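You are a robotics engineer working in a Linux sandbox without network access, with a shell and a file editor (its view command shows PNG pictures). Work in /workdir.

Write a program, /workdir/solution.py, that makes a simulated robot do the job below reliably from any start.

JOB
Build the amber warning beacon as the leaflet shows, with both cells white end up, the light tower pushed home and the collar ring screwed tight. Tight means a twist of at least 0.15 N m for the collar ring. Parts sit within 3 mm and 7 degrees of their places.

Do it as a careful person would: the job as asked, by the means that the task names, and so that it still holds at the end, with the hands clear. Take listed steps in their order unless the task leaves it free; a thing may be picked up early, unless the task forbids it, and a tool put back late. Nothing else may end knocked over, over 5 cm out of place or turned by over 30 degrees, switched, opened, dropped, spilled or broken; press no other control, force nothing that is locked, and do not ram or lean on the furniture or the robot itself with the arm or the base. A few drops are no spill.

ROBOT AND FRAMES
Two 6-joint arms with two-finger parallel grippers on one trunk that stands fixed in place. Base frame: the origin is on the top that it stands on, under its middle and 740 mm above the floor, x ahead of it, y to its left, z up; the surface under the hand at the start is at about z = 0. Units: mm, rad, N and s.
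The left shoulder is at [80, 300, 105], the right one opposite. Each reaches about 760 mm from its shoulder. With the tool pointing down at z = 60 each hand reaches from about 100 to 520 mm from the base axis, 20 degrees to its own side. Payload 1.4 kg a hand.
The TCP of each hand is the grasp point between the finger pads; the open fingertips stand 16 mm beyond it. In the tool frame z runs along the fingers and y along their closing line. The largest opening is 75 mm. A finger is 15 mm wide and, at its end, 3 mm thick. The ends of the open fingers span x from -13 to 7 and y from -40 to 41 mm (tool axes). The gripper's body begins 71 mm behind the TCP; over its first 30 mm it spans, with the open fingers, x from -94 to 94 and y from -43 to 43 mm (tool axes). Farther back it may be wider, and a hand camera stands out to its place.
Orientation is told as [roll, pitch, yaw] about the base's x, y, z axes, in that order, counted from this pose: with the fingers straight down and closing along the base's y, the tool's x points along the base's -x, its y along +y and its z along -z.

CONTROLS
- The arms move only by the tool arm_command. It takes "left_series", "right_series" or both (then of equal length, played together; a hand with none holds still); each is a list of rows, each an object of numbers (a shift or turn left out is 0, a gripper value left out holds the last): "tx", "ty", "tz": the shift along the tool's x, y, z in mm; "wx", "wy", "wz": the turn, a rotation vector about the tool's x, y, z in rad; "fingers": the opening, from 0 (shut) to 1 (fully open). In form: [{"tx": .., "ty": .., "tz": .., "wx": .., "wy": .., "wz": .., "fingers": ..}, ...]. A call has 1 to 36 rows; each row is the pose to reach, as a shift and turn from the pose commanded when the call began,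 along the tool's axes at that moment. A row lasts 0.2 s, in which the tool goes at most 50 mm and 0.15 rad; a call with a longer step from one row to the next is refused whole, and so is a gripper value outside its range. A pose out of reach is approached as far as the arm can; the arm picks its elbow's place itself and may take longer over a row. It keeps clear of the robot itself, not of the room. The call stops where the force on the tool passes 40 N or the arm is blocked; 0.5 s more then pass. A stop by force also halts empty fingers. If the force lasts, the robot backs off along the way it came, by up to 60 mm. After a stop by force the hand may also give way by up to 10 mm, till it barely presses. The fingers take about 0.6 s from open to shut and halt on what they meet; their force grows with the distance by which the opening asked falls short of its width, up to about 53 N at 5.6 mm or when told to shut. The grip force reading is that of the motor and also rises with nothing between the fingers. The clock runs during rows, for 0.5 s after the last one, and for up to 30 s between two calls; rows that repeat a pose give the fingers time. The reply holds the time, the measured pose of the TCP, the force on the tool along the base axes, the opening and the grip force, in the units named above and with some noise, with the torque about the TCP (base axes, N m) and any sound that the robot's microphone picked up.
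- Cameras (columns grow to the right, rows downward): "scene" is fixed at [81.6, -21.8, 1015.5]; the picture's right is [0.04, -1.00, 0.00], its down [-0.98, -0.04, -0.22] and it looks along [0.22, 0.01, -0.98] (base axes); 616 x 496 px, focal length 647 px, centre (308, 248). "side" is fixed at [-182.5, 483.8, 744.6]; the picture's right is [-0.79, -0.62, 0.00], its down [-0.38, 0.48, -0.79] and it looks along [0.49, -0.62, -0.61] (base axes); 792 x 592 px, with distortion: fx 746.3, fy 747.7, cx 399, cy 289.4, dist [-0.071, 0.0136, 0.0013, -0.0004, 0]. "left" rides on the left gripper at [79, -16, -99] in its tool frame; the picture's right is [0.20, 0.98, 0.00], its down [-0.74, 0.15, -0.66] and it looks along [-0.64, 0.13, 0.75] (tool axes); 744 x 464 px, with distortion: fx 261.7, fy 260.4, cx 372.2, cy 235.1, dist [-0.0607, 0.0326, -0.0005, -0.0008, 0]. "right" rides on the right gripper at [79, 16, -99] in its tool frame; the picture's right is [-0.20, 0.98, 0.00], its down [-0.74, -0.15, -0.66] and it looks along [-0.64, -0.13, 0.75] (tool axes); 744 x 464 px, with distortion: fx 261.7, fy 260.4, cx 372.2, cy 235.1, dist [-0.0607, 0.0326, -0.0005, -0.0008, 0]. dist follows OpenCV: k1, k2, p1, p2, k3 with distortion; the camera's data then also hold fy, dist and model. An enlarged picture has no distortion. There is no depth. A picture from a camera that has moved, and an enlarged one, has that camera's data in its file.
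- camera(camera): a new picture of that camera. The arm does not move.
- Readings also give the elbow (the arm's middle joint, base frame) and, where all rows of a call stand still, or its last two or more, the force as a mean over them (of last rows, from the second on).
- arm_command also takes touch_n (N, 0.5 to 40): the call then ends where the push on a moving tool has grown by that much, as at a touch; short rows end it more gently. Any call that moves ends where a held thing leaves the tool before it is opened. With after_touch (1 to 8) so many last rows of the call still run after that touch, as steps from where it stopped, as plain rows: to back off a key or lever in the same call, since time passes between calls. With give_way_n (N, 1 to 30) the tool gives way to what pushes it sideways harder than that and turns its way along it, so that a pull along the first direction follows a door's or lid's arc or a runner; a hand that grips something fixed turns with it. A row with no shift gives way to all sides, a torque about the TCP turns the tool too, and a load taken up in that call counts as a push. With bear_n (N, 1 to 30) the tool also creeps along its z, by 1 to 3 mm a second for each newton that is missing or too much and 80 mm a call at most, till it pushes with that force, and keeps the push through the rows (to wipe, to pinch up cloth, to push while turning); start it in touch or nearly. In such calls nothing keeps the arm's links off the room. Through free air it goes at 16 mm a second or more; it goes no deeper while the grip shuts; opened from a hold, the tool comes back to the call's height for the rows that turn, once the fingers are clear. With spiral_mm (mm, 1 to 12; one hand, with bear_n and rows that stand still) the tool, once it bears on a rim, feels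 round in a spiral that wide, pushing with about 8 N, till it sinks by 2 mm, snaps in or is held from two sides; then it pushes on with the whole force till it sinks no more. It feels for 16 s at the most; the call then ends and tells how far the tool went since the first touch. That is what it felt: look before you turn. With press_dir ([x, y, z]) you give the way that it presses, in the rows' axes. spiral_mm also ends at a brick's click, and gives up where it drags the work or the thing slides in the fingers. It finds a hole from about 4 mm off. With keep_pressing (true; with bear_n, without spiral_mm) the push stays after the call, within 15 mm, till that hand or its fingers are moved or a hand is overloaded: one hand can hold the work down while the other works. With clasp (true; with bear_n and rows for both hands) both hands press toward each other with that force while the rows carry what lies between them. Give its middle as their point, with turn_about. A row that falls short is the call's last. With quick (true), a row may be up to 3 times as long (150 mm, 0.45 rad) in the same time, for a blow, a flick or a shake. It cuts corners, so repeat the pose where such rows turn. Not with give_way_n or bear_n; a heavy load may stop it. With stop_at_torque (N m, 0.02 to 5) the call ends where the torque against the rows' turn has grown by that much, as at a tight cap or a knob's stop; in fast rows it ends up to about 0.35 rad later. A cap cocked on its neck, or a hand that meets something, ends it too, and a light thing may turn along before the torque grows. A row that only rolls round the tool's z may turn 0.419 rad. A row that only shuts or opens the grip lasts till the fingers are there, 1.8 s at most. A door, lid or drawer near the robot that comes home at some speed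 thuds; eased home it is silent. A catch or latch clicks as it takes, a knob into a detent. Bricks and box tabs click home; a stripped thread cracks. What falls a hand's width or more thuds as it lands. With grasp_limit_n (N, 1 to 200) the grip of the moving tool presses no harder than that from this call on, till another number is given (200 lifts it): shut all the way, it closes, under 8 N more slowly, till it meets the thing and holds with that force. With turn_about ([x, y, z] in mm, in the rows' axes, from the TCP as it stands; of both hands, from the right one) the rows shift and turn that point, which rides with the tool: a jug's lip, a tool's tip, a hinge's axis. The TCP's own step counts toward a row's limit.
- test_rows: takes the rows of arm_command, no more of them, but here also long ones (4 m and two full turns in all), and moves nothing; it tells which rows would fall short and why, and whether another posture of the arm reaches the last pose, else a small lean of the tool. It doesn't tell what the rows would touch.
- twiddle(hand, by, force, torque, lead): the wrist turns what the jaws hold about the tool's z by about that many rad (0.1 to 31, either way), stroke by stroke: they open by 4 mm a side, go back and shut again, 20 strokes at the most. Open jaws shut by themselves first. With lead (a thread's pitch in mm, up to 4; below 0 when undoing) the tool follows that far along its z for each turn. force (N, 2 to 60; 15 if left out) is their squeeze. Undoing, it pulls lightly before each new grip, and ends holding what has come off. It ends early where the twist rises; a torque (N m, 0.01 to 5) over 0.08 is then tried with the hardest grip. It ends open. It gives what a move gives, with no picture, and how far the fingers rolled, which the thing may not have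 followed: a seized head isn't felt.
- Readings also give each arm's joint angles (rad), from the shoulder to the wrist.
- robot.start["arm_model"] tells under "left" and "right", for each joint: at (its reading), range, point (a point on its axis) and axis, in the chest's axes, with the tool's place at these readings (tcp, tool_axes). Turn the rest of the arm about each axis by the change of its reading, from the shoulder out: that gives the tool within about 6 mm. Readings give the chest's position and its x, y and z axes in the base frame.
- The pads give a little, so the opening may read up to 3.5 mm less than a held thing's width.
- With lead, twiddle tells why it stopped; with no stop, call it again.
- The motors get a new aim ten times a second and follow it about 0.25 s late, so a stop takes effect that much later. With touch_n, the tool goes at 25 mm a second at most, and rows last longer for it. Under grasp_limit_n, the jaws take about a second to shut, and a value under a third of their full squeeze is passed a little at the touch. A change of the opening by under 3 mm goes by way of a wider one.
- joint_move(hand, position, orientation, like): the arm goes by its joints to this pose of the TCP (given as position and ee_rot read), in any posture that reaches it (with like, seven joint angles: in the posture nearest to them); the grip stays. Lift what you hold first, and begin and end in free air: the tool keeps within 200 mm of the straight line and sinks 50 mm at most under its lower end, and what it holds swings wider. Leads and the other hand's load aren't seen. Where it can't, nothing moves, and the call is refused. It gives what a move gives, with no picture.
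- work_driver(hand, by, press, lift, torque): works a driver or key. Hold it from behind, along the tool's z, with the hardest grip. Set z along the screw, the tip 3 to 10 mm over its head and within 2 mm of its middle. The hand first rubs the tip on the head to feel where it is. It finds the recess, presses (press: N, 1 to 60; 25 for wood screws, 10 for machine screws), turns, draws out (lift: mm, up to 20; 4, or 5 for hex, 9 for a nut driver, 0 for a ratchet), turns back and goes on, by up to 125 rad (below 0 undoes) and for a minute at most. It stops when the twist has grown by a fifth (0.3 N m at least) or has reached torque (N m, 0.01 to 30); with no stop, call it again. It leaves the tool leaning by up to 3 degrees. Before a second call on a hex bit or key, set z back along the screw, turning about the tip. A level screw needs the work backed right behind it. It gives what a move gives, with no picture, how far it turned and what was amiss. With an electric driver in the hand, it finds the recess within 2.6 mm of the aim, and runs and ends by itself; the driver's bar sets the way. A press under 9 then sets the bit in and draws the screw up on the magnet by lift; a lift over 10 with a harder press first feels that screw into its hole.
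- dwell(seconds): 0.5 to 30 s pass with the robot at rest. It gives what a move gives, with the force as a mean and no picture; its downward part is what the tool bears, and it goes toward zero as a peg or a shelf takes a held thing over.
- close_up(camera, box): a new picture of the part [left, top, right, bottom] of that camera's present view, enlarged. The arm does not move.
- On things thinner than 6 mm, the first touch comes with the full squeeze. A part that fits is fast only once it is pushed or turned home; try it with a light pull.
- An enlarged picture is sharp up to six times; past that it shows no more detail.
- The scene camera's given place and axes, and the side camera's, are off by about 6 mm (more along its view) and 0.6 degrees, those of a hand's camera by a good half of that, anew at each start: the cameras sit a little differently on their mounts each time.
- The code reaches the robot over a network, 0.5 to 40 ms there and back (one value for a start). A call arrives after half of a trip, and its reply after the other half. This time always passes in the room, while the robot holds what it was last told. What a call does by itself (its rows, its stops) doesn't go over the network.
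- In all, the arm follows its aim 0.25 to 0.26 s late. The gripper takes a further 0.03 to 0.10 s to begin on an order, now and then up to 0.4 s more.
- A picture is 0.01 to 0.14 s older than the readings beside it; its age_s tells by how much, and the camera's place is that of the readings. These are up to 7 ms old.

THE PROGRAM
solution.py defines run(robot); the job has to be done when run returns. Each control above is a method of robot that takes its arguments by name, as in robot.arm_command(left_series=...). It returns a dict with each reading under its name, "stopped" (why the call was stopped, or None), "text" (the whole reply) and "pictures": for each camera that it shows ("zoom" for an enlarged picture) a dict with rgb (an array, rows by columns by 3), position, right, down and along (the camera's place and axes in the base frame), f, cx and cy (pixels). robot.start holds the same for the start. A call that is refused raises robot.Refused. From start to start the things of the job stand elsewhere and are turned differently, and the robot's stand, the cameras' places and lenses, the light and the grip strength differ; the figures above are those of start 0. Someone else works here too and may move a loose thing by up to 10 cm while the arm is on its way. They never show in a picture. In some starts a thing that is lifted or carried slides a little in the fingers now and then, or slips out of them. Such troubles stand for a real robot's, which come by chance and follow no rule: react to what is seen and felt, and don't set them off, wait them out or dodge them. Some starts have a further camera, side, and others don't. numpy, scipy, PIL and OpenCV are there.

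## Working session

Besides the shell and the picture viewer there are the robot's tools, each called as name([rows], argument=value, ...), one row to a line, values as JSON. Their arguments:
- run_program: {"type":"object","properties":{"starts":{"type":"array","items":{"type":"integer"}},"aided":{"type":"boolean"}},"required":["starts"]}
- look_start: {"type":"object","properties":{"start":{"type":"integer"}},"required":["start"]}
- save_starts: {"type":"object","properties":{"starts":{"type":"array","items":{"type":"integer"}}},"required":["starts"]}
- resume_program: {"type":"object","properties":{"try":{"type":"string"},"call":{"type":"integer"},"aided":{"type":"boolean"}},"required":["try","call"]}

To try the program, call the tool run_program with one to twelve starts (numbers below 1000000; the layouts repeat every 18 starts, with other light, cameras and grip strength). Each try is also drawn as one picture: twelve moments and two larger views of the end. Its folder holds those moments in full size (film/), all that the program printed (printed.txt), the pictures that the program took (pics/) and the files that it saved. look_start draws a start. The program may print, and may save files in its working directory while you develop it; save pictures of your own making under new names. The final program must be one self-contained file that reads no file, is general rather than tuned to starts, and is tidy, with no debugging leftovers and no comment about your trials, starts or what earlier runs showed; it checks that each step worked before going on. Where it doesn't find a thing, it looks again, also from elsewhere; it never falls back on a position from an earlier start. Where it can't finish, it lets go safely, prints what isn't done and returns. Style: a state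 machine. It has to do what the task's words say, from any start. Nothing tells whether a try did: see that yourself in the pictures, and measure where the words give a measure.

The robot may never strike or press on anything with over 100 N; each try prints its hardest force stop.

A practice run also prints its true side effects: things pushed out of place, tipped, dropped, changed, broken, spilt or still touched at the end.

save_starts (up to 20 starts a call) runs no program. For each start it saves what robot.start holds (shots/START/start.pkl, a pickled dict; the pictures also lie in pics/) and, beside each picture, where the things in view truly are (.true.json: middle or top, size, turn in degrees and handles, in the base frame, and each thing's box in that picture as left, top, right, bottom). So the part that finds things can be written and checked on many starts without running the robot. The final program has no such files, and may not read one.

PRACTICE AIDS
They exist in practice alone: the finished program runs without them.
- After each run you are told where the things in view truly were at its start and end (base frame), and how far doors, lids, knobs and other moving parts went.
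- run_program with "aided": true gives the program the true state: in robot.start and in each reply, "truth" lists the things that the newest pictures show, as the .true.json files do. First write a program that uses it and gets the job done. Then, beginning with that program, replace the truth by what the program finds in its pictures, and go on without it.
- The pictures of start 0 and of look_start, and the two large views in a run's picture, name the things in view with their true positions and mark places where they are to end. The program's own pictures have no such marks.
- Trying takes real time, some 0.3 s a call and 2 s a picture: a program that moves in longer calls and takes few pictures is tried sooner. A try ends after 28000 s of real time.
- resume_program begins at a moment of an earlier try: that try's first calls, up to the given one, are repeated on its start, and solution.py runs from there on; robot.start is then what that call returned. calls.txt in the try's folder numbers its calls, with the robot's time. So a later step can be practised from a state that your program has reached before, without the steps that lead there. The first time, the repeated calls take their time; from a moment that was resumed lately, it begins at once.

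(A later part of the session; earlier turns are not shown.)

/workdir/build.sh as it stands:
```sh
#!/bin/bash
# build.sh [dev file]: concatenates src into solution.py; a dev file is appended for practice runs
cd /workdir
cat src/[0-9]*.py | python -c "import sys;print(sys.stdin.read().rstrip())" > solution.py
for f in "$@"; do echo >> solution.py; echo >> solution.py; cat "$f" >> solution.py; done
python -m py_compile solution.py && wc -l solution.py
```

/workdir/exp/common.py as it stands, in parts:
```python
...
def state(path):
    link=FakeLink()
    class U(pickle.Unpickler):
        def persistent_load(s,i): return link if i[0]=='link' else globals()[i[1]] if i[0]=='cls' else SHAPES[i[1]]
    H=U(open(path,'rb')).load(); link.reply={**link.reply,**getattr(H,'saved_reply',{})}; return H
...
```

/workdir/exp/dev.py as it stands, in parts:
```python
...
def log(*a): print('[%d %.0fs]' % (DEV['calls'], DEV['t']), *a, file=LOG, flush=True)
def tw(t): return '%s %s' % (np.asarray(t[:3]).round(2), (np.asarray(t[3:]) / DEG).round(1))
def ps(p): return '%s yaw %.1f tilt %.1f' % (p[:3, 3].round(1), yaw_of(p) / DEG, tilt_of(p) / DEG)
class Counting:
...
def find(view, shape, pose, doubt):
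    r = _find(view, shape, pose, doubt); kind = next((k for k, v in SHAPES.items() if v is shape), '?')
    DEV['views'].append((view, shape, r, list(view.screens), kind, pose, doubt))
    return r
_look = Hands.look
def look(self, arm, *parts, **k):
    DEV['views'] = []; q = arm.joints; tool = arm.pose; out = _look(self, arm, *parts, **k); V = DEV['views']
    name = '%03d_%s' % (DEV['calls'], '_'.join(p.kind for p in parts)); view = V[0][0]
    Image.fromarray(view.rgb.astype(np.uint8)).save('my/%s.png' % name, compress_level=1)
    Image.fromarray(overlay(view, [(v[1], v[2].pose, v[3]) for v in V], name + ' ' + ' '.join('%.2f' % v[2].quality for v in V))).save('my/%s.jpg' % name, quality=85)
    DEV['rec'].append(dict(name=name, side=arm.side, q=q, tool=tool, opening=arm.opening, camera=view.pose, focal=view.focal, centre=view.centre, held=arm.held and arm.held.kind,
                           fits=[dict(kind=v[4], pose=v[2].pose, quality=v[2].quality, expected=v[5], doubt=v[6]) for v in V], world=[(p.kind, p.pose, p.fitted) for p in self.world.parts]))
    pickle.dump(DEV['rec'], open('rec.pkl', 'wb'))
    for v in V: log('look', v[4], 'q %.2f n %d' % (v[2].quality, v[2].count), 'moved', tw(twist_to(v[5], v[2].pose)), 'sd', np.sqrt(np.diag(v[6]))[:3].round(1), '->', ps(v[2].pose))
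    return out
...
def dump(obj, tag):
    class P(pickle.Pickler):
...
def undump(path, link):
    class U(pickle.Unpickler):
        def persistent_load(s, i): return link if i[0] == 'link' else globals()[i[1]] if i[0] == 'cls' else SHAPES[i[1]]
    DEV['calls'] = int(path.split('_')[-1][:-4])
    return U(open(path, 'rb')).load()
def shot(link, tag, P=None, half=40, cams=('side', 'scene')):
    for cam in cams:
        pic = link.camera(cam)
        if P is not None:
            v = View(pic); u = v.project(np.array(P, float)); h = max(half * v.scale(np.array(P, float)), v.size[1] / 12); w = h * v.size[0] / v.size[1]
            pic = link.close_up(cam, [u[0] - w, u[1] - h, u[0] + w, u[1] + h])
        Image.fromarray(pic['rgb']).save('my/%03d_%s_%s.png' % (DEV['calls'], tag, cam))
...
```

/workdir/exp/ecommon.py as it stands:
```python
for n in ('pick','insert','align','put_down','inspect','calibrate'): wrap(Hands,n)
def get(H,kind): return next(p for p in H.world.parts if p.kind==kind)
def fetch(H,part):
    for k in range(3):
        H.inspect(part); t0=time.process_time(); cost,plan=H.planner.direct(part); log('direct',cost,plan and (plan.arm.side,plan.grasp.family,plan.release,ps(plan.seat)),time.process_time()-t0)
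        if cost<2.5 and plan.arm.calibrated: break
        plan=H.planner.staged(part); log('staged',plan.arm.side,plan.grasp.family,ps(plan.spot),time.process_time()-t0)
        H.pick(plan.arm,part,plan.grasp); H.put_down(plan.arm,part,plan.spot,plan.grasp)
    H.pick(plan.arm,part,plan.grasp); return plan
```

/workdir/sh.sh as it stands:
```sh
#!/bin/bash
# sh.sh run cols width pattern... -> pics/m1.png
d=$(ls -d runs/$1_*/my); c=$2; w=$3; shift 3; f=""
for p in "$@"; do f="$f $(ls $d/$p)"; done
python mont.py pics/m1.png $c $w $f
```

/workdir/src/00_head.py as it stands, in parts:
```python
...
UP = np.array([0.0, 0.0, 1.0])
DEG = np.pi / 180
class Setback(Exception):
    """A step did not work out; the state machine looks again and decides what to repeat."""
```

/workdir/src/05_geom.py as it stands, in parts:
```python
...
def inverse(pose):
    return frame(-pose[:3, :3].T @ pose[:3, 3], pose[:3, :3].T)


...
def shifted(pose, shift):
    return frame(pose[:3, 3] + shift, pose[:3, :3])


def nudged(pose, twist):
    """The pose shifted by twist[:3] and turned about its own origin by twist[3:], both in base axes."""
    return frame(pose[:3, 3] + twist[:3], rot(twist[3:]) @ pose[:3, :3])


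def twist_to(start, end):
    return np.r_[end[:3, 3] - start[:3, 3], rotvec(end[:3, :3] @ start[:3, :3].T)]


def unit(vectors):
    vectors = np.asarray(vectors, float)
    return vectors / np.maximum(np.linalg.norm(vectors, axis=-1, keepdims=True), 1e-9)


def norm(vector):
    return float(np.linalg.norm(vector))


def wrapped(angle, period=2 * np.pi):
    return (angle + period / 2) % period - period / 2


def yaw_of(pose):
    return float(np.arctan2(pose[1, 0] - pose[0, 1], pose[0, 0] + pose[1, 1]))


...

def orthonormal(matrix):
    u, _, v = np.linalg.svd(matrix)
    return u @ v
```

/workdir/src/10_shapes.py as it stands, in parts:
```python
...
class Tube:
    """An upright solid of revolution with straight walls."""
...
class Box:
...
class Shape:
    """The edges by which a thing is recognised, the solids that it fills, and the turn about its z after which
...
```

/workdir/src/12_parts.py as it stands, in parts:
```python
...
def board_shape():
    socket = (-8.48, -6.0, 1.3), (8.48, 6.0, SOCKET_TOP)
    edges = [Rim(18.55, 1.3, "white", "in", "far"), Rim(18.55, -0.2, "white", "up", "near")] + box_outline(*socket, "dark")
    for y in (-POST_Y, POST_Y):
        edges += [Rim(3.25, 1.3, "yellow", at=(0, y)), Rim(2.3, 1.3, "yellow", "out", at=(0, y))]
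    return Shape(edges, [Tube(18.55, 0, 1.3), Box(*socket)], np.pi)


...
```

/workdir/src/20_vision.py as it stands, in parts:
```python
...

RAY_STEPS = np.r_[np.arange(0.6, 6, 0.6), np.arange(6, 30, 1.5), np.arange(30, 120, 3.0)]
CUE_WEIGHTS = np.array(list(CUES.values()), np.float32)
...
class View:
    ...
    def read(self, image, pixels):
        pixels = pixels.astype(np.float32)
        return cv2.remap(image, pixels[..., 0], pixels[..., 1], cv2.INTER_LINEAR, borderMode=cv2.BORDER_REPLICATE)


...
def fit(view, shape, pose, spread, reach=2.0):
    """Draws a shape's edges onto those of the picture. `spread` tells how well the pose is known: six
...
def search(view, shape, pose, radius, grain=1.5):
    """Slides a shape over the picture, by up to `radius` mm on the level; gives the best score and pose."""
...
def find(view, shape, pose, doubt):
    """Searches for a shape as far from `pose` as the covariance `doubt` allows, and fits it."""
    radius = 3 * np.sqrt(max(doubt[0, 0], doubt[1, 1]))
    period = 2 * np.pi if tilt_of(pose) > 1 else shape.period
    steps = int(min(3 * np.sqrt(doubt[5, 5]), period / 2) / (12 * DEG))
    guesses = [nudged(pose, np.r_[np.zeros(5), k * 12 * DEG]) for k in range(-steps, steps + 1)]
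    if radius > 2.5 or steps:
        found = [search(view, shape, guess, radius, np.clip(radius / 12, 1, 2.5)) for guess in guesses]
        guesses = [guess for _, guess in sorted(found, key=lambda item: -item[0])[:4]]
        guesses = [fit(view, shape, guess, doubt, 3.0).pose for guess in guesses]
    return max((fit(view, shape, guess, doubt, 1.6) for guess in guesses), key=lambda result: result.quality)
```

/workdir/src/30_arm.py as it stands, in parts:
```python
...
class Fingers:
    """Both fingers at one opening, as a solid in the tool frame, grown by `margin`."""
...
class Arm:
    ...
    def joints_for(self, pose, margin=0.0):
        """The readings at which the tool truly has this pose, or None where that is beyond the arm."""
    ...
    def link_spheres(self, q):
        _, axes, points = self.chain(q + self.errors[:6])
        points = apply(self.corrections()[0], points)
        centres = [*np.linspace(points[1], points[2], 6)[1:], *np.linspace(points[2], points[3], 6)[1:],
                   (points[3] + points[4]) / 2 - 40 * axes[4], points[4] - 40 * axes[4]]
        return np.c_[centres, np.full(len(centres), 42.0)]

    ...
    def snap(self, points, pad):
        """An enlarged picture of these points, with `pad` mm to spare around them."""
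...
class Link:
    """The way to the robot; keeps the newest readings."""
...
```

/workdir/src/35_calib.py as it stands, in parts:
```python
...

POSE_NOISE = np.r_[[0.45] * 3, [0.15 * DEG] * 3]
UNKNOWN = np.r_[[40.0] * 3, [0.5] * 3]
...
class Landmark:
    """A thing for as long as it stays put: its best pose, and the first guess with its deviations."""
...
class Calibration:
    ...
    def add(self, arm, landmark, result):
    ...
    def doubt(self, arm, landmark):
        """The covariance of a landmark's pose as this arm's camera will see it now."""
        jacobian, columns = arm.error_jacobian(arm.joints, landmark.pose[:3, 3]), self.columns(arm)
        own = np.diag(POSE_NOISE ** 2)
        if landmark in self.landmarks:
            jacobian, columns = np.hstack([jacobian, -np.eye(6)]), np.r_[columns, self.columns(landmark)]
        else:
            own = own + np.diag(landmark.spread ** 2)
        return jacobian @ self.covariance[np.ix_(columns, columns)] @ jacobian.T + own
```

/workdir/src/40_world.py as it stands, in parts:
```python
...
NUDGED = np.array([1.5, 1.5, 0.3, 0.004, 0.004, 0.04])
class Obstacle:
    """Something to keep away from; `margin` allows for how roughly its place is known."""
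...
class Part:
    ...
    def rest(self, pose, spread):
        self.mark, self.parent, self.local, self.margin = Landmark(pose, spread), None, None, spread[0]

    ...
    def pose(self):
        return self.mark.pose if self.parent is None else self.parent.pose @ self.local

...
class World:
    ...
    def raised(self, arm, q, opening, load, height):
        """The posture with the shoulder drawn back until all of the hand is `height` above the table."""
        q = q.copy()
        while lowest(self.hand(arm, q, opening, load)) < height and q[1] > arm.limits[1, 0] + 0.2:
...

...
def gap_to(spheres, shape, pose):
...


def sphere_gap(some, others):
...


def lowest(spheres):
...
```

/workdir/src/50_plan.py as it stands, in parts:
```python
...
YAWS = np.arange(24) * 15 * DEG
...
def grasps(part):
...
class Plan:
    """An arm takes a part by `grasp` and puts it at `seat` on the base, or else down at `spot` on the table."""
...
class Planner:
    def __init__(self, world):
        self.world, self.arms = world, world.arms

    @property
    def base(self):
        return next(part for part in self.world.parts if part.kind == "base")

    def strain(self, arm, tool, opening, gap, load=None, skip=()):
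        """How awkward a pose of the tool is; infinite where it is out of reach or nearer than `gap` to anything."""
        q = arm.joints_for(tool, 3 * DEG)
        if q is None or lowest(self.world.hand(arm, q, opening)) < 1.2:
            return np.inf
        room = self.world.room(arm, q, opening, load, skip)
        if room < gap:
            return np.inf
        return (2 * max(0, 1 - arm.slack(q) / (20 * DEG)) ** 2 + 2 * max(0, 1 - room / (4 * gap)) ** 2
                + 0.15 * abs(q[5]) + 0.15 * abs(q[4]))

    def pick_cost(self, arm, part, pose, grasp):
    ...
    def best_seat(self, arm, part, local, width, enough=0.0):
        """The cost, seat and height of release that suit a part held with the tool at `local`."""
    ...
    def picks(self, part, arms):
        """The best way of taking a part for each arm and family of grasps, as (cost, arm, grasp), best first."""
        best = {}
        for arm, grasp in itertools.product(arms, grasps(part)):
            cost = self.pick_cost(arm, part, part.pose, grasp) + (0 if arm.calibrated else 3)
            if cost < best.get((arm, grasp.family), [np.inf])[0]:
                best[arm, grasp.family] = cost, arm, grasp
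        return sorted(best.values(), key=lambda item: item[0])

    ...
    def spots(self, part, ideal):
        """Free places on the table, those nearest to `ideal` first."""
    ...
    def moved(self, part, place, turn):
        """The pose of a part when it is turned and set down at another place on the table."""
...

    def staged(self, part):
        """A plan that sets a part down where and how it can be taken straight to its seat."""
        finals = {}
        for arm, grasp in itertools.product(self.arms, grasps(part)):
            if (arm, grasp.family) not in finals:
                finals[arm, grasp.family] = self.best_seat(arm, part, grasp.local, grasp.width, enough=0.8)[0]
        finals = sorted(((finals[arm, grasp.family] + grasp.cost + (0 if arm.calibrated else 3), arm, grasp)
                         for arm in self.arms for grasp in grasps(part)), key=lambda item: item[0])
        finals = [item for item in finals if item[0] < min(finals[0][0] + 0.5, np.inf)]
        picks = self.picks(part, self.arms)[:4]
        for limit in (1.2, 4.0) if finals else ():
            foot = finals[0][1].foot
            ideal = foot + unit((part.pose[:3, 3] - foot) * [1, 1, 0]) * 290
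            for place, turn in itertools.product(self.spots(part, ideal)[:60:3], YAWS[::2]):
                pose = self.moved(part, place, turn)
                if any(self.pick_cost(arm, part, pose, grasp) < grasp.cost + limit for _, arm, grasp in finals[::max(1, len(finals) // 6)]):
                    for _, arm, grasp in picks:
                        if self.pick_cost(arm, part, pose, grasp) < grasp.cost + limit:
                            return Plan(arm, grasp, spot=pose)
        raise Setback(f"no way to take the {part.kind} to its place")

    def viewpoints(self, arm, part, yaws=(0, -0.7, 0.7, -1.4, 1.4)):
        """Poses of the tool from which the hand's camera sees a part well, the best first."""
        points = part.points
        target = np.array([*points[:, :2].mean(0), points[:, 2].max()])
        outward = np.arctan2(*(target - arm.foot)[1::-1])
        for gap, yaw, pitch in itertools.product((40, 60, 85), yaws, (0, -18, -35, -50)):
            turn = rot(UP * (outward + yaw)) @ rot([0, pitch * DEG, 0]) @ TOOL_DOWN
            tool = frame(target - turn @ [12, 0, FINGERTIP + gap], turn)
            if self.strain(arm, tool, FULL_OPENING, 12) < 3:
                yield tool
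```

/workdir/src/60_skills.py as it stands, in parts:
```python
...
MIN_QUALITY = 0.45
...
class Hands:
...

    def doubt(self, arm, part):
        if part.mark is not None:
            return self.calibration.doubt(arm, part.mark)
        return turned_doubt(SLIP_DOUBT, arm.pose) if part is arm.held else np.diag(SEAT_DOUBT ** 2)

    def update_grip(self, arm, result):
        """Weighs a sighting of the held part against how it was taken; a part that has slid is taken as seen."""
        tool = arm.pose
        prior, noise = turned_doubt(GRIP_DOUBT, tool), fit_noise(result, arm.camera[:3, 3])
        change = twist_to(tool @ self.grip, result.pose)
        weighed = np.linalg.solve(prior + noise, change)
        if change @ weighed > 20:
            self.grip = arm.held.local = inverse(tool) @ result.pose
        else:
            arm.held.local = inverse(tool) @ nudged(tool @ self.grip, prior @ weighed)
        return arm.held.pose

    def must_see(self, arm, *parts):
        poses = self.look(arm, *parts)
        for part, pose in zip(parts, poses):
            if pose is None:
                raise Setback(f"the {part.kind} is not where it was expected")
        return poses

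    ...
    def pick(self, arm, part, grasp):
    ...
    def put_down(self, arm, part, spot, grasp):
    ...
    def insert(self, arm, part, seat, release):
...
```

View /workdir/pics/m1.png

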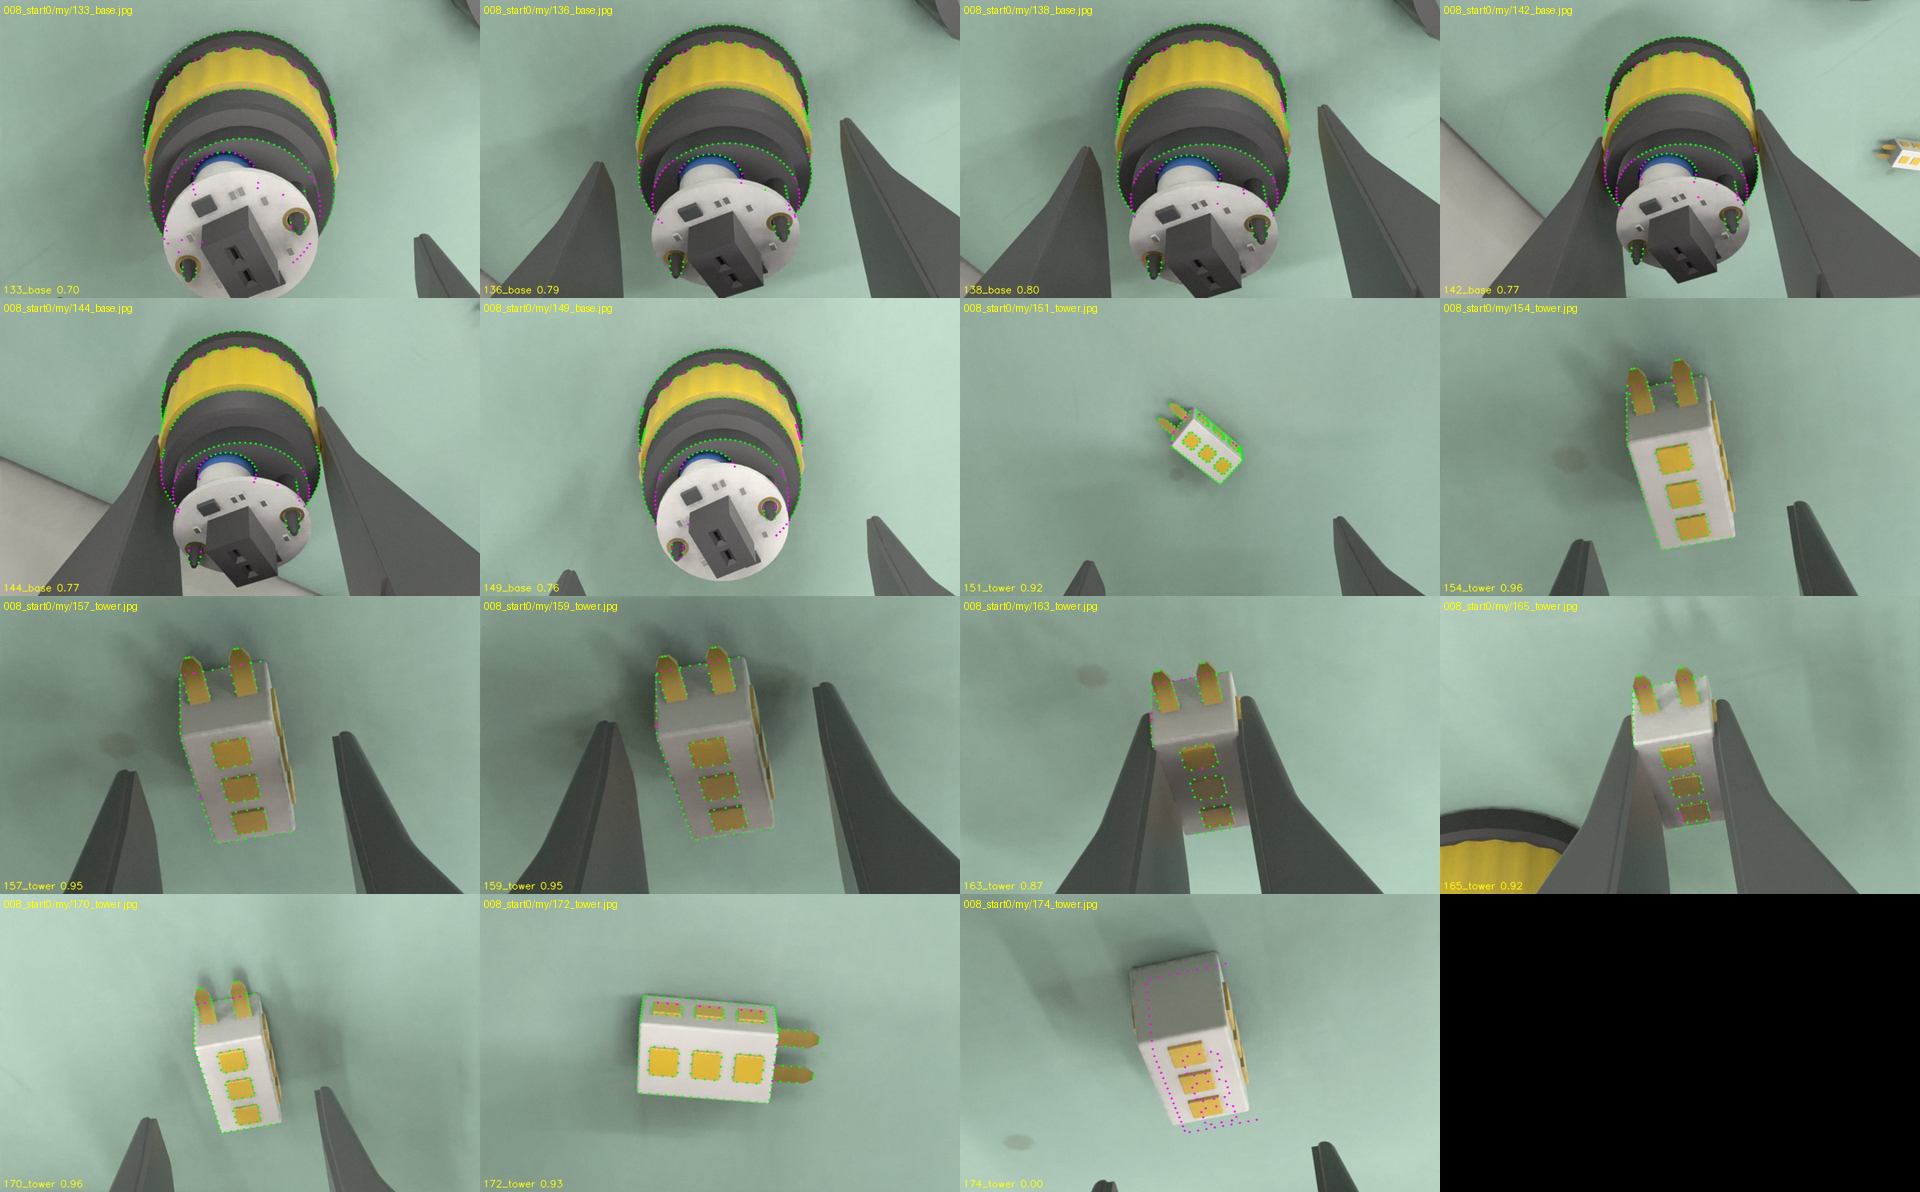

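```bash
cd /workdir; python - <<'E'
p='src/20_vision.py'; s=open(p).read()
s=s.replace("np.r_[np.arange(0.6, 6, 0.6), np.arange(6, 30, 1.5), np.arange(30, 120, 3.0)]","np.r_[np.arange(0.6, 6, 0.6), np.arange(6, 36, 1.2), np.arange(36, 120, 3.0)]")
a=s.index("    if radius > 2.5 or steps:"); b=s.index("    return max((fit(view, shape, guess, doubt, 1.6)")
s=s[:a]+'''    found = [search(view, shape, guess, radius, np.clip(radius / 10, 0.8, 2.5)) for guess in guesses]
    guesses = [guess for _, guess in sorted(found, key=lambda item: -item[0])[:4]] + [pose]
    guesses = [fit(view, shape, guess, doubt, np.clip(radius / 5, 1.5, 3)).pose for guess in guesses]
'''+s[b:].replace("doubt, 1.6)","doubt, 1.0)")
open(p,'w').write(s)
p='src/12_parts.py'; s=open(p).read()
s=s.replace("Tube(18.55, 0, 1.3)","Tube(18.55, -0.3, 1.4)")
open(p,'w').write(s)
p='src/35_calib.py'; s=open(p).read()
s=s.replace("POSE_NOISE = np.r_[[0.45] * 3, [0.15 * DEG] * 3]","POSE_NOISE = np.r_[[0.7] * 3, [0.25 * DEG] * 3]")
s=s.replace("own = np.diag(POSE_NOISE ** 2)","own = np.diag(4 * POSE_NOISE ** 2)")
open(p,'w').write(s)
p='src/60_skills.py'; s=open(p).read()
a=s.index("    def look(self"); b=s.index("    def doubt(self")
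s=s[:a]+'''    def look(self, arm, *parts, astray=0.0):
        """Measures parts in one enlarged picture; `astray` allows for their having moved by so many mm.
        Gives their poses as they are seen from the hand, and None for a part that is not seen."""
        extra = np.diag((astray * np.array([1, 1, 0.2, 0.002, 0.002, 0.03]) / 3) ** 2)
        doubts = [self.doubt(arm, part) + extra for part in parts]
        pad = 2 + 3 * np.sqrt(max(max(doubt[0, 0], doubt[1, 1]) for doubt in doubts))
        view, tool = arm.snap(np.vstack([part.points for part in parts]), pad), arm.pose
        fingers, results = (Shape([], [Fingers(arm.opening, 1.2)]), tool), {}
        for part, doubt in zip(parts, doubts):
            expected = results[part.parent].pose @ part.local if part.parent in results else part.pose
            view.screens = [fingers] + [(other.shape, other.pose) for other in self.world.parts if other is not part
                                        and other.margin < 5 and norm(other.pose[:2, 3] - part.pose[:2, 3]) < 100]
            result = find(view, part.shape, expected, doubt)
            if result.quality >= MIN_QUALITY:
                results[part] = result
        seen = {part: inverse(tool) @ result.pose for part, result in results.items()}
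        for part, result in results.items():
            result.pose = arm.pose @ seen[part]
            if part is arm.held:
                seen[part] = self.update_grip(arm, result)
            elif part.mark is not None:
                if part.margin == 0 and norm(result.pose[:2, 3] - part.pose[:2, 3]) > 4:
                    part.rest(nudged(part.pose, twist_to(part.pose, result.pose) * [1, 1, 0, 0, 0, 1]), NUDGED)
                self.calibration.add(arm, part.mark, result)
                part.margin = 0.0
        return [arm.pose @ seen[part] if part in seen else None for part in parts]

'''+s[b:]
s=s.replace("        return arm.held.pose\n","        return arm.held.local\n")
s=s.replace("""        poses = self.look(arm, *parts)
        for part""","""        poses = self.look(arm, *parts)
        if any(pose is None for pose in poses):
            poses = self.look(arm, *parts, astray=15)
        for part""")
open(p,'w').write(s)
E
cat > exp/e2.py <<'E'
def run(robot):
    link=Link(Counting(robot)); H=undump('/workdir/runs/008_start0/state_149.pkl',link); W=H.world; arm=H.arms[0]; base=H.planner.base
    try:
        for kind in ('tower',):
            part=get(H,kind); plan=fetch(H,part); H.plan=plan; dump(H,'held')
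            t=H.insert(arm,part,plan.seat,3); log('inserted',tw(t)); shot(link,kind,base.pose[:3,3]+[0,0,70],60,['side']); dump(H,'in')
    except Exception: log(traceback.format_exc()); print(traceback.format_exc())
    log('errors',arm.errors[:6]/DEG,arm.errors[6:9],'base',ps(base.pose))
E
./build.sh exp/dev.py exp/ecommon.py exp/e2.py
```

```text
1425 solution.py
```

resume_program(try="runs/008_start0", call=149, aided=true)

```text
start 0: the program ran to its end; ended at 219 s after 37 calls; force stops 0; side effects: bc tower is still touched; picture: runs/009_start0/film.png
truly, at the start (base frame, mm): beacon base middle [424.0, -110.0, 37.0], turned 5.0 degrees; blue cell middle [445.0, -30.0, 14.0], turned -137.0 degrees; blue cell middle [162.0, -1.0, 14.0], turned 59.0 degrees; round flasher board middle [424.0, 112.0, 6.0], turned -21.0 degrees; seal ring middle [268.0, 46.0, 27.0], turned 92.0 degrees; amber lens middle [313.0, -100.0, 31.0], turned 10.0 degrees; light tower middle [394.0, -206.0, 7.0], turned 144.0 degrees; collar ring middle [260.0, -204.0, 10.0], turned -178.0 degrees; flasher board middle [416.0, 314.0, 21.0], turned -90.0 degrees; flasher board middle [372.0, 314.0, 21.0], turned -90.0 degrees; flasher board middle [416.0, 266.0, 21.0], turned -90.0 degrees; flasher board middle [372.0, 266.0, 21.0], turned -90.0 degrees; parts holder middle [393.0, 290.0, 10.0], turned -90.0 degrees; red lens middle [388.0, 410.0, 22.0], turned -94.0 degrees; speaker middle [273.0, 290.0, 9.0], turned 90.0 degrees; light bar base middle [273.0, 455.0, 16.0], turned -90.0 degrees
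truly, at the end (base frame, mm): beacon base middle [304.0, -302.0, 37.0], turned -30.0 degrees; blue cell middle [296.0, -298.0, 52.0], turned -13.0 degrees; round flasher board middle [305.0, -302.0, 72.0], turned 150.0 degrees; seal ring middle [268.0, 46.0, 27.0], turned 92.0 degrees; amber lens middle [313.0, -100.0, 31.0], turned 10.0 degrees; light tower middle [303.0, -246.0, 123.0], turned -134.0 degrees; collar ring middle [260.0, -204.0, 10.0], turned -178.0 degrees; flasher board middle [416.0, 314.0, 21.0], turned -90.0 degrees; flasher board middle [372.0, 314.0, 21.0], turned -90.0 degrees; flasher board middle [416.0, 266.0, 21.0], turned -90.0 degrees; flasher board middle [372.0, 266.0, 21.0], turned -90.0 degrees; parts holder middle [393.0, 290.0, 10.0], turned -90.0 degrees; red lens middle [388.0, 410.0, 22.0], turned -94.0 degrees; speaker middle [273.0, 290.0, 9.0], turned 90.0 degrees; light bar base middle [273.0, 455.0, 16.0], turned -90.0 degrees; leaflet middle [617.0, 455.0, 133.0], turned -90.0 degrees
Traceback (most recent call last):
  File "solution.py", line 1423, in run
    t=H.insert(arm,part,plan.seat,3); log('inserted',tw(t)); shot(link,kind,base.pose[:3,3]+[0,0,70],60,['side']); dump(H,'in')
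  File "solution.py", line 1363, in g
    t0 = time.process_time(); r = f(self, *a, **k)
                                  ~^^^^^^^^^^^^^^^
  File "solution.py", line 1296, in insert
    self.world.travel(arm, shifted(base.pose @ seat, UP * handling.stops[0]) @ inverse(part.local))
    ~~~~~~~~~~~~~~~~~^^^^^^^^^^^^^^^^^^^^^^^^^^^^^^^^^^^^^^^^^^^^^^^^^^^^^^^^^^^^^^^^^^^^^^^^^^^^^^
  File "solution.py", line 938, in travel
    arm.sweep(kept or [q], fingers)
    ~~~~~~~~~^^^^^^^^^^^^^^^^^^^^^^
  File "solution.py", line 676, in sweep
    raise Setback(f"the {self.side} arm was stopped on its way")
<run_path>.Setback: the right arm was stopped on its way
```

```bash
cd /workdir; tail -32 runs/009_start0/log.txt | cut -c1-420 | head -22; ls runs/009_start0/film
```

```text
[174 204s]    arm r 13  F [0.6, 0.1, 0.8] T [-0.03, 0.01, -0.03] w 29.2 0.0  
[175 204s] look tower q 0.87 n 69 moved [ 1.49 -2.27 -0.69] [ 0.4 -0.2  0.3] sd [1.5 1.6 1.4] -> [ 370.4 -227.8    6. ] yaw -5.5 tilt 90.3
[176 205s]    arm r 1  F [0.1, 0.5, 0.1] T [0.0, 0.01, 0.01] w 29.2 0.1  
[177 206s]    arm r 2  F [-0.3, 0.8, 0.8] T [-0.02, 0.03, 0.0] w 29.2 0.0  
[178 206s] look tower q 0.85 n 67 moved [ 0.77 -1.49 -1.3 ] [ 0.3 -0.3  0.1] sd [1.5 1.5 1.4] -> [ 370.  -227.6    5.3] yaw -5.4 tilt 90.3
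[179 207s]    arm r 3  F [0.5, 0.2, 0.7] T [0.0, 0.0, -0.03] w 29.2 0.0  
[180 208s]    arm r 1  F [0.1, -1.4, 1.7] T [0.05, -0.01, 0.02] w 29.2 0.1  
[181 208s] look tower q 0.82 n 65 moved [ 0.4  -0.54 -0.61] [ 0.3 -0.2  0.1] sd [1.5 1.5 1.4] -> [ 369.7 -227.     5.8] yaw -5.4 tilt 90.4
[182 210s]    arm r 2  F [-0.2, 0.9, 1.1] T [-0.02, 0.06, 0.01] w 18.0 0.2  
[183 211s]    arm r 1 {'grasp_limit_n': 30} F [0.8, 0.7, 2.3] T [0.0, 0.04, -0.01] w 12.2 28.0  
[184 213s]    arm r 4  F [-0.6, 0.0, -0.5] T [0.0, -0.04, 0.02] w 12.2 28.7  
[185 213s] look tower q 0.72 n 42 moved [ 0.57  2.2  -1.2 ] [ 0.6 -0.1  0.1] sd [0.6 2.5 2.5] -> [ 368.4 -224.3   25.7] yaw -5.8 tilt 90.7
[185 213s] STATE 185 held
[185 213s] INSERT right tower  3
[186 219s]    arm r 36  F [0.1, 1.6, 0.8] T [-0.06, -0.02, 0.02] w 12.2 28.7 stopped in row 27 (right hand): the arm was blocked (forearm on something outside); the commanded pose is now the measured one the right forearm leant on something, up to 38 N | hardest press of base, trunk or arm so far: 34 N | stops so far: 1 | stopped in row 27 (right hand): the arm was blocked (forearm on something outside); the commande
[186 219s] Traceback (most recent call last):
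  File "solution.py", line 1423, in run
    t=H.insert(arm,part,plan.seat,3); log('inserted',tw(t)); shot(link,kind,base.pose[:3,3]+[0,0,70],60,['side']); dump(H,'in')
  File "solution.py", line 1363, in g
    t0 = time.process_time(); r = f(self, *a, **k)
                                  ~^^^^^^^^^^^^^^^
  File "solution.py", line 1296, in insert
00_150s.png
01_159s.png
02_159s.png
03_169s.png
04_178s.png
05_178s.png
06_191s.png
07_191s.png
08_204s.png
09_219s.png
10_219s.png
11_219s.png
```

View /workdir/runs/009_start0/film.png

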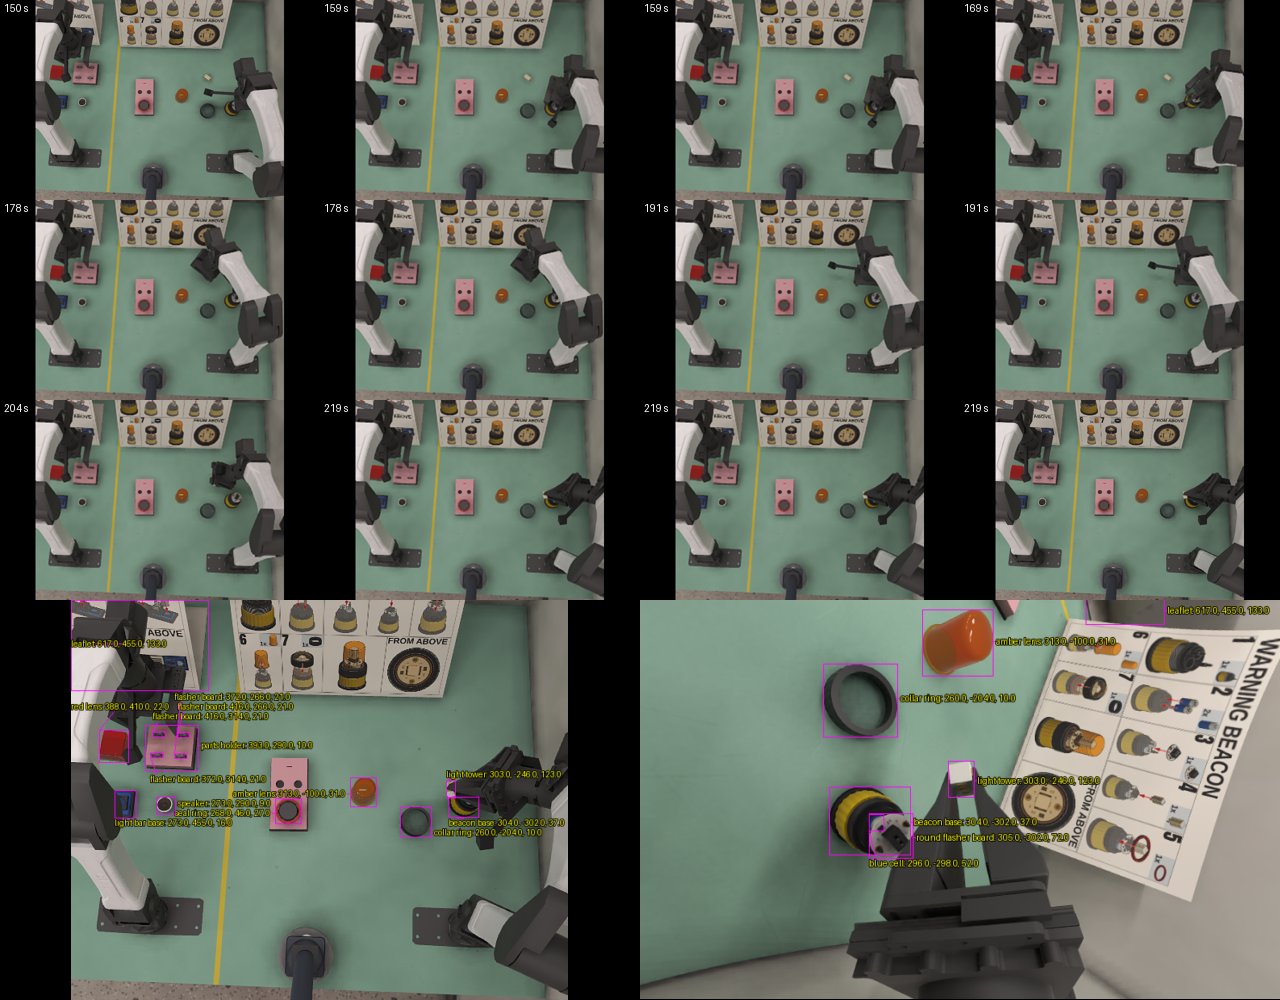

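```bash
cd /workdir
python - <<'E'
p='src/50_plan.py'; s=open(p).read()
a=s.index("    def staged(self"); b=s.index("    def viewpoints(")
s=s[:a]+'''    def finals(self, part, within=0.0):
        """The grasps by which a part can be put on its seat, as (cost, arm, grasp): the best, and all within so much."""
        options = [(grasp.cost + arm.handicap, arm, grasp) for arm, grasp in itertools.product(self.arms, grasps(part))]
        seat_costs, found, best = {}, [], np.inf
        for cost, arm, grasp in sorted(options, key=first):
            if cost > best + within:
                break
            if (arm, grasp.family) not in seat_costs:
                seat_costs[arm, grasp.family] = self.best_seat(arm, part, grasp.local, grasp.width, enough=0.5)[0]
            found.append((cost + seat_costs[arm, grasp.family], arm, grasp))
            best = min(best, found[-1][0])
        return sorted((item for item in found if item[0] < min(best + within + 1e-6, np.inf)), key=first)

    def carry(self, part, picks, pose, limit):
        """The best of these picks by which a part can also be set down at `pose`, as a plan."""
        costs = [(cost + self.pick_cost(arm, part, pose, grasp) - grasp.cost, arm, grasp) for cost, arm, grasp in picks]
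        cost, arm, grasp = min(costs, key=first, default=(np.inf, None, None))
        return Plan(arm, grasp, spot=pose) if cost < np.inf and cost < picks[0][0] + limit else None

    def staged(self, part):
        """A plan that sets a part down where and how it can be taken straight to its seat."""
        finals, picks = self.finals(part, 0.3), self.picks(part, self.arms)[:4]
        finals = finals[::max(1, len(finals) // 6)]
        for limit in (0.8, 2.0, 6.0) if finals and picks else ():
            foot = finals[0][1].foot
            ideal = foot + unit((part.pose[:3, 3] - foot) * [1, 1, 0]) * 310
            for place, turn in itertools.product(self.spots(part, ideal)[:120:4], sorted(wrapped(YAWS), key=abs)):
                pose = self.moved(part, place, turn)
                if any(self.pick_cost(arm, part, pose, grasp) < grasp.cost + limit for _, arm, grasp in finals):
                    plan = self.carry(part, picks, pose, limit)
                    if plan:
                        return plan
        raise Setback(f"no way to take the {part.kind} to its place")

    def site_cost(self, pose, parts, limit=np.inf):
        """How awkward it is to fit these parts with the base at this pose."""
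        base, mark, total = self.base, self.base.mark, 0.0
        base.mark = Landmark(pose, NUDGED)
        for part in sorted(parts, key=lambda part: not part.lying):
            if total < limit:
                total += min(map(first, self.finals(part)), default=np.inf)
        base.mark = mark
        return total

    def site(self, parts):
        """A plan that sets the base where these parts are easier to fit; None if it stands well enough."""
        base, picks = self.base, self.picks(self.base, self.arms)
        best = self.site_cost(base.pose, parts) - 1.2, None
        if not picks or best[0] < 0.4 * len(parts) - 1.2:
            return None
        foot, here = picks[0][1].foot, base.pose[:3, 3] * [1, 1, 0]
        ideal = foot + unit((here - foot) * [1, 1, 0]) * 285
        for place, side in itertools.product([here, *self.spots(base, ideal)[:240:6]], (-30 * DEG, 30 * DEG)):
            turn = wrapped(np.arctan2(*(place - foot)[1::-1]) + side - yaw_of(base.pose), np.pi)
            pose, effort = self.moved(base, place, turn), norm(place - here) / 300
            cost = effort + self.site_cost(pose, parts, best[0] - effort)
            plan = self.carry(base, picks[:12], pose, 2.0) if cost < best[0] else None
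            if plan:
                best = cost, plan
        return best[1]

'''+s[b:]
s=s.replace(" + (0 if arm.calibrated else 3)"," + arm.handicap").replace("key=lambda item: item[0])","key=first)")
open(p,'w').write(s)
p='src/05_geom.py'; s=open(p).read()
s=s.replace("def orthonormal","def first(items):\n    return items[0]\n\n\ndef orthonormal")
open(p,'w').write(s)
p='src/30_arm.py'; s=open(p).read()
s=s.replace('''    @property
    def outline(''','''    @property
    def handicap(self):
        """What it adds to the cost of a plan to use this arm."""
        return 0.0 if self.calibrated else 3.0

    @property
    def outline(''')
open(p,'w').write(s)
E
cat > exp/e2.py <<'E'
def run(robot):
    link=Link(Counting(robot)); H=undump('/workdir/runs/007_start0/state_131.pkl',link); W=H.world; arm=H.arms[0]; base=H.planner.base
    for o in W.obstacles+W.fixtures: o.parent=None
    W.obstacles.append(Obstacle([Box([-500,-900,0],[900,-440,900])]))
    try:
        todo=[p for p in W.parts if not p.fitted and p is not base]; t0=time.process_time()
        plan=H.planner.site(todo); log('site',ps(plan.spot),H.planner.site_cost(plan.spot,todo),time.process_time()-t0)
        H.pick(arm,base,plan.grasp); H.put_down(arm,base,plan.spot,plan.grasp); dump(H,'moved')
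        for kind in ('tower',):
            part=get(H,kind); plan=fetch(H,part); H.plan=plan; dump(H,'held')
            t=H.insert(arm,part,plan.seat,3); log('inserted',tw(t)); shot(link,kind,base.pose[:3,3]+[0,0,70],60,['side']); dump(H,'in')
    except Exception: log(traceback.format_exc()); print(traceback.format_exc())
    log('errors',arm.errors[:6]/DEG,arm.errors[6:9],'base',ps(base.pose))
E
./build.sh exp/dev.py exp/ecommon.py exp/e2.py
```

```text
1479 solution.py
```

resume_program(try="runs/007_start0", call=131, aided=true)

```text
start 0: the program ran to its end; ended at 220 s after 60 calls; force stops 0; side effects: bc tower is still touched; picture: runs/010_start0/film.png
truly, at the start (base frame, mm): beacon base middle [424.0, -110.0, 37.0], turned 5.0 degrees; blue cell middle [445.0, -30.0, 14.0], turned -137.0 degrees; blue cell middle [162.0, -1.0, 14.0], turned 59.0 degrees; round flasher board middle [424.0, 112.0, 6.0], turned -21.0 degrees; seal ring middle [268.0, 46.0, 27.0], turned 92.0 degrees; amber lens middle [313.0, -100.0, 31.0], turned 10.0 degrees; light tower middle [394.0, -206.0, 7.0], turned 144.0 degrees; collar ring middle [260.0, -204.0, 10.0], turned -178.0 degrees; flasher board middle [416.0, 314.0, 21.0], turned -90.0 degrees; flasher board middle [372.0, 314.0, 21.0], turned -90.0 degrees; flasher board middle [416.0, 266.0, 21.0], turned -90.0 degrees; flasher board middle [372.0, 266.0, 21.0], turned -90.0 degrees; parts holder middle [393.0, 290.0, 10.0], turned -90.0 degrees; red lens middle [388.0, 410.0, 22.0], turned -94.0 degrees; speaker middle [273.0, 290.0, 9.0], turned 90.0 degrees; light bar base middle [273.0, 455.0, 16.0], turned -90.0 degrees
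truly, at the end (base frame, mm): beacon base middle [274.0, -303.0, 37.0], turned 30.0 degrees; blue cell middle [267.0, -307.0, 52.0], turned 47.0 degrees; blue cell middle [283.0, -298.0, 52.0], turned -13.0 degrees; round flasher board middle [274.0, -303.0, 72.0], turned -151.0 degrees; seal ring middle [268.0, 46.0, 27.0], turned 92.0 degrees; amber lens middle [313.0, -100.0, 31.0], turned 10.0 degrees; light tower middle [360.0, -234.0, 29.0], turned 9.0 degrees; collar ring middle [260.0, -204.0, 10.0], turned -178.0 degrees; flasher board middle [416.0, 314.0, 21.0], turned -90.0 degrees; flasher board middle [372.0, 314.0, 21.0], turned -90.0 degrees; flasher board middle [416.0, 266.0, 21.0], turned -90.0 degrees; flasher board middle [372.0, 266.0, 21.0], turned -90.0 degrees; parts holder middle [393.0, 290.0, 10.0], turned -90.0 degrees; red lens middle [388.0, 410.0, 22.0], turned -94.0 degrees; speaker middle [273.0, 290.0, 9.0], turned 90.0 degrees; light bar base middle [273.0, 455.0, 16.0], turned -90.0 degrees
Traceback (most recent call last):
  File "solution.py", line 1477, in run
    t=H.insert(arm,part,plan.seat,3); log('inserted',tw(t)); shot(link,kind,base.pose[:3,3]+[0,0,70],60,['side']); dump(H,'in')
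  File "solution.py", line 1412, in g
    t0 = time.process_time(); r = f(self, *a, **k)
                                  ~^^^^^^^^^^^^^^^
  File "solution.py", line 1345, in insert
    self.world.travel(arm, shifted(base.pose @ seat, UP * handling.stops[0]) @ inverse(part.local))
    ~~~~~~~~~~~~~~~~~^^^^^^^^^^^^^^^^^^^^^^^^^^^^^^^^^^^^^^^^^^^^^^^^^^^^^^^^^^^^^^^^^^^^^^^^^^^^^^
  File "solution.py", line 945, in travel
    waypoints = self.route(arm, q, fingers or 0)
  File "solution.py", line 938, in route
    raise Setback(f"no clear way for the {arm.side} arm")
<run_path>.Setback: no clear way for the right arm
```

```bash
cd /workdir; grep -E "site|direct|staged|STATE" runs/010_start0/log.txt | cut -c1-200; cat > exp/t1.py <<'E'
exec(open('/workdir/exp/common.py').read())
H=state('/workdir/runs/010_start0/state_191.pkl'); P=H.planner; W=H.world; arm=H.arms[0]; t=get(H,'tower'); base=P.base
goal=arm.joints_for(shifted(base.pose@H.plan.seat,UP*20)@inverse(t.local)); load=(t.shape,t.local)
print(arm.joints/DEG,goal/DEG)
def gaps(q):
    hand,links=W.hand(arm,q,13,load),arm.link_spheres(q); body=np.vstack([hand,links])
    g=[('self',sphere_gap(hand[hand[:,3]>0],links[:4])+8)]+[(getattr(x,'kind',i),gap_to(hand if x in W.fixtures[1:] else body,x.shape,x.pose)-x.margin) for i,x in enumerate(W.fixtures+W.obstacles+W.parts) if x is not t]
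    return [(k,round(v)) for k,v in sorted(g,key=lambda a:a[1])[:3]],round(lowest(hand))
for h in (0,75,130):
    a,b=[W.raised(arm,q,13,load,h) for q in (arm.joints,goal)]; print(h,a/DEG,b/DEG)
    for q in np.linspace(a,b,7): print('   ',gaps(q))
E
python exp/t1.py
```

```text
[131 0s] site [ 269.9 -300.4    0. ] yaw 29.9 tilt 0.3 1.5136616552112012 4.261883293
[150 175s] STATE 150 moved
[152 178s] direct inf None 0.02479036300000015
[152 178s] staged right (1, 12) [ 355.  -225.     6.7] yaw 9.3 tilt 90.0 0.11964782899999982
[175 205s] direct 1.1954814368636821 ('right', (0, -30), 0, '[ 0.   0.  77.1] yaw 0.0 tilt 0.0') 0.09667521499999943
[191 220s] STATE 191 held
[   2.68   10.36  112.58   59.01  -29.59 -102.57] [ 53.44   0.22 137.02  72.37  52.83 -55.21]
0 [   2.68   10.36  112.58   59.01  -29.59 -102.57] [ 53.44   0.22 137.02  72.37  52.83 -55.21]
    ([('board', 32), ('cell', 36), ('base', 40)], 22)
    ([('collar', 9), ('board', 20), ('base', 21)], 6)
    ([('base', -2), ('collar', 1), ('board', 10)], 3)
    ([('base', -17), ('cell', 3), ('cell', 3)], 12)
    ([('base', -13), ('cell', -6), ('cell', -1)], 31)
    ([('board', -4), ('cell', -4), ('base', 1)], 55)
    ([('board', 11), ('base', 15), ('cell', 24)], 64)
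75 [   2.68   -1.09  112.58   59.01  -29.59 -102.57] [ 53.44  -5.51 137.02  72.37  52.83 -55.21]
    ([(13, 46), ('board', 55), ('collar', 57)], 77)
    ([('collar', 24), ('board', 34), ('cell', 37)], 50)
    ([('base', 9), ('collar', 10), ('board', 15)], 37)
    ([('base', -4), ('cell', -2), ('board', 1)], 38)
    ([('board', -4), ('base', -3), ('cell', -2)], 49)
    ([('board', -3), ('base', 6), ('cell', 7)], 71)
    ([('board', 22), ('base', 26), ('cell', 35)], 76)
130 [   2.68  -12.55  112.58   59.01  -29.59 -102.57] [ 53.44 -32.72 137.02  72.37  52.83 -55.21]
    ([(13, 45), ('board', 78), ('cell', 80)], 131)
    ([('board', 52), ('cell', 55), (13, 55)], 110)
    ([('board', 29), ('base', 36), ('cell', 37)], 99)
    ([('board', 21), ('base', 25), ('cell', 34)], 98)
    ([('board', 30), ('base', 34), ('cell', 43)], 108)
    ([(13, 24), ('board', 47), ('base', 51)], 125)
    ([(13, 3), (1, 52), ('board', 71)], 133)
```

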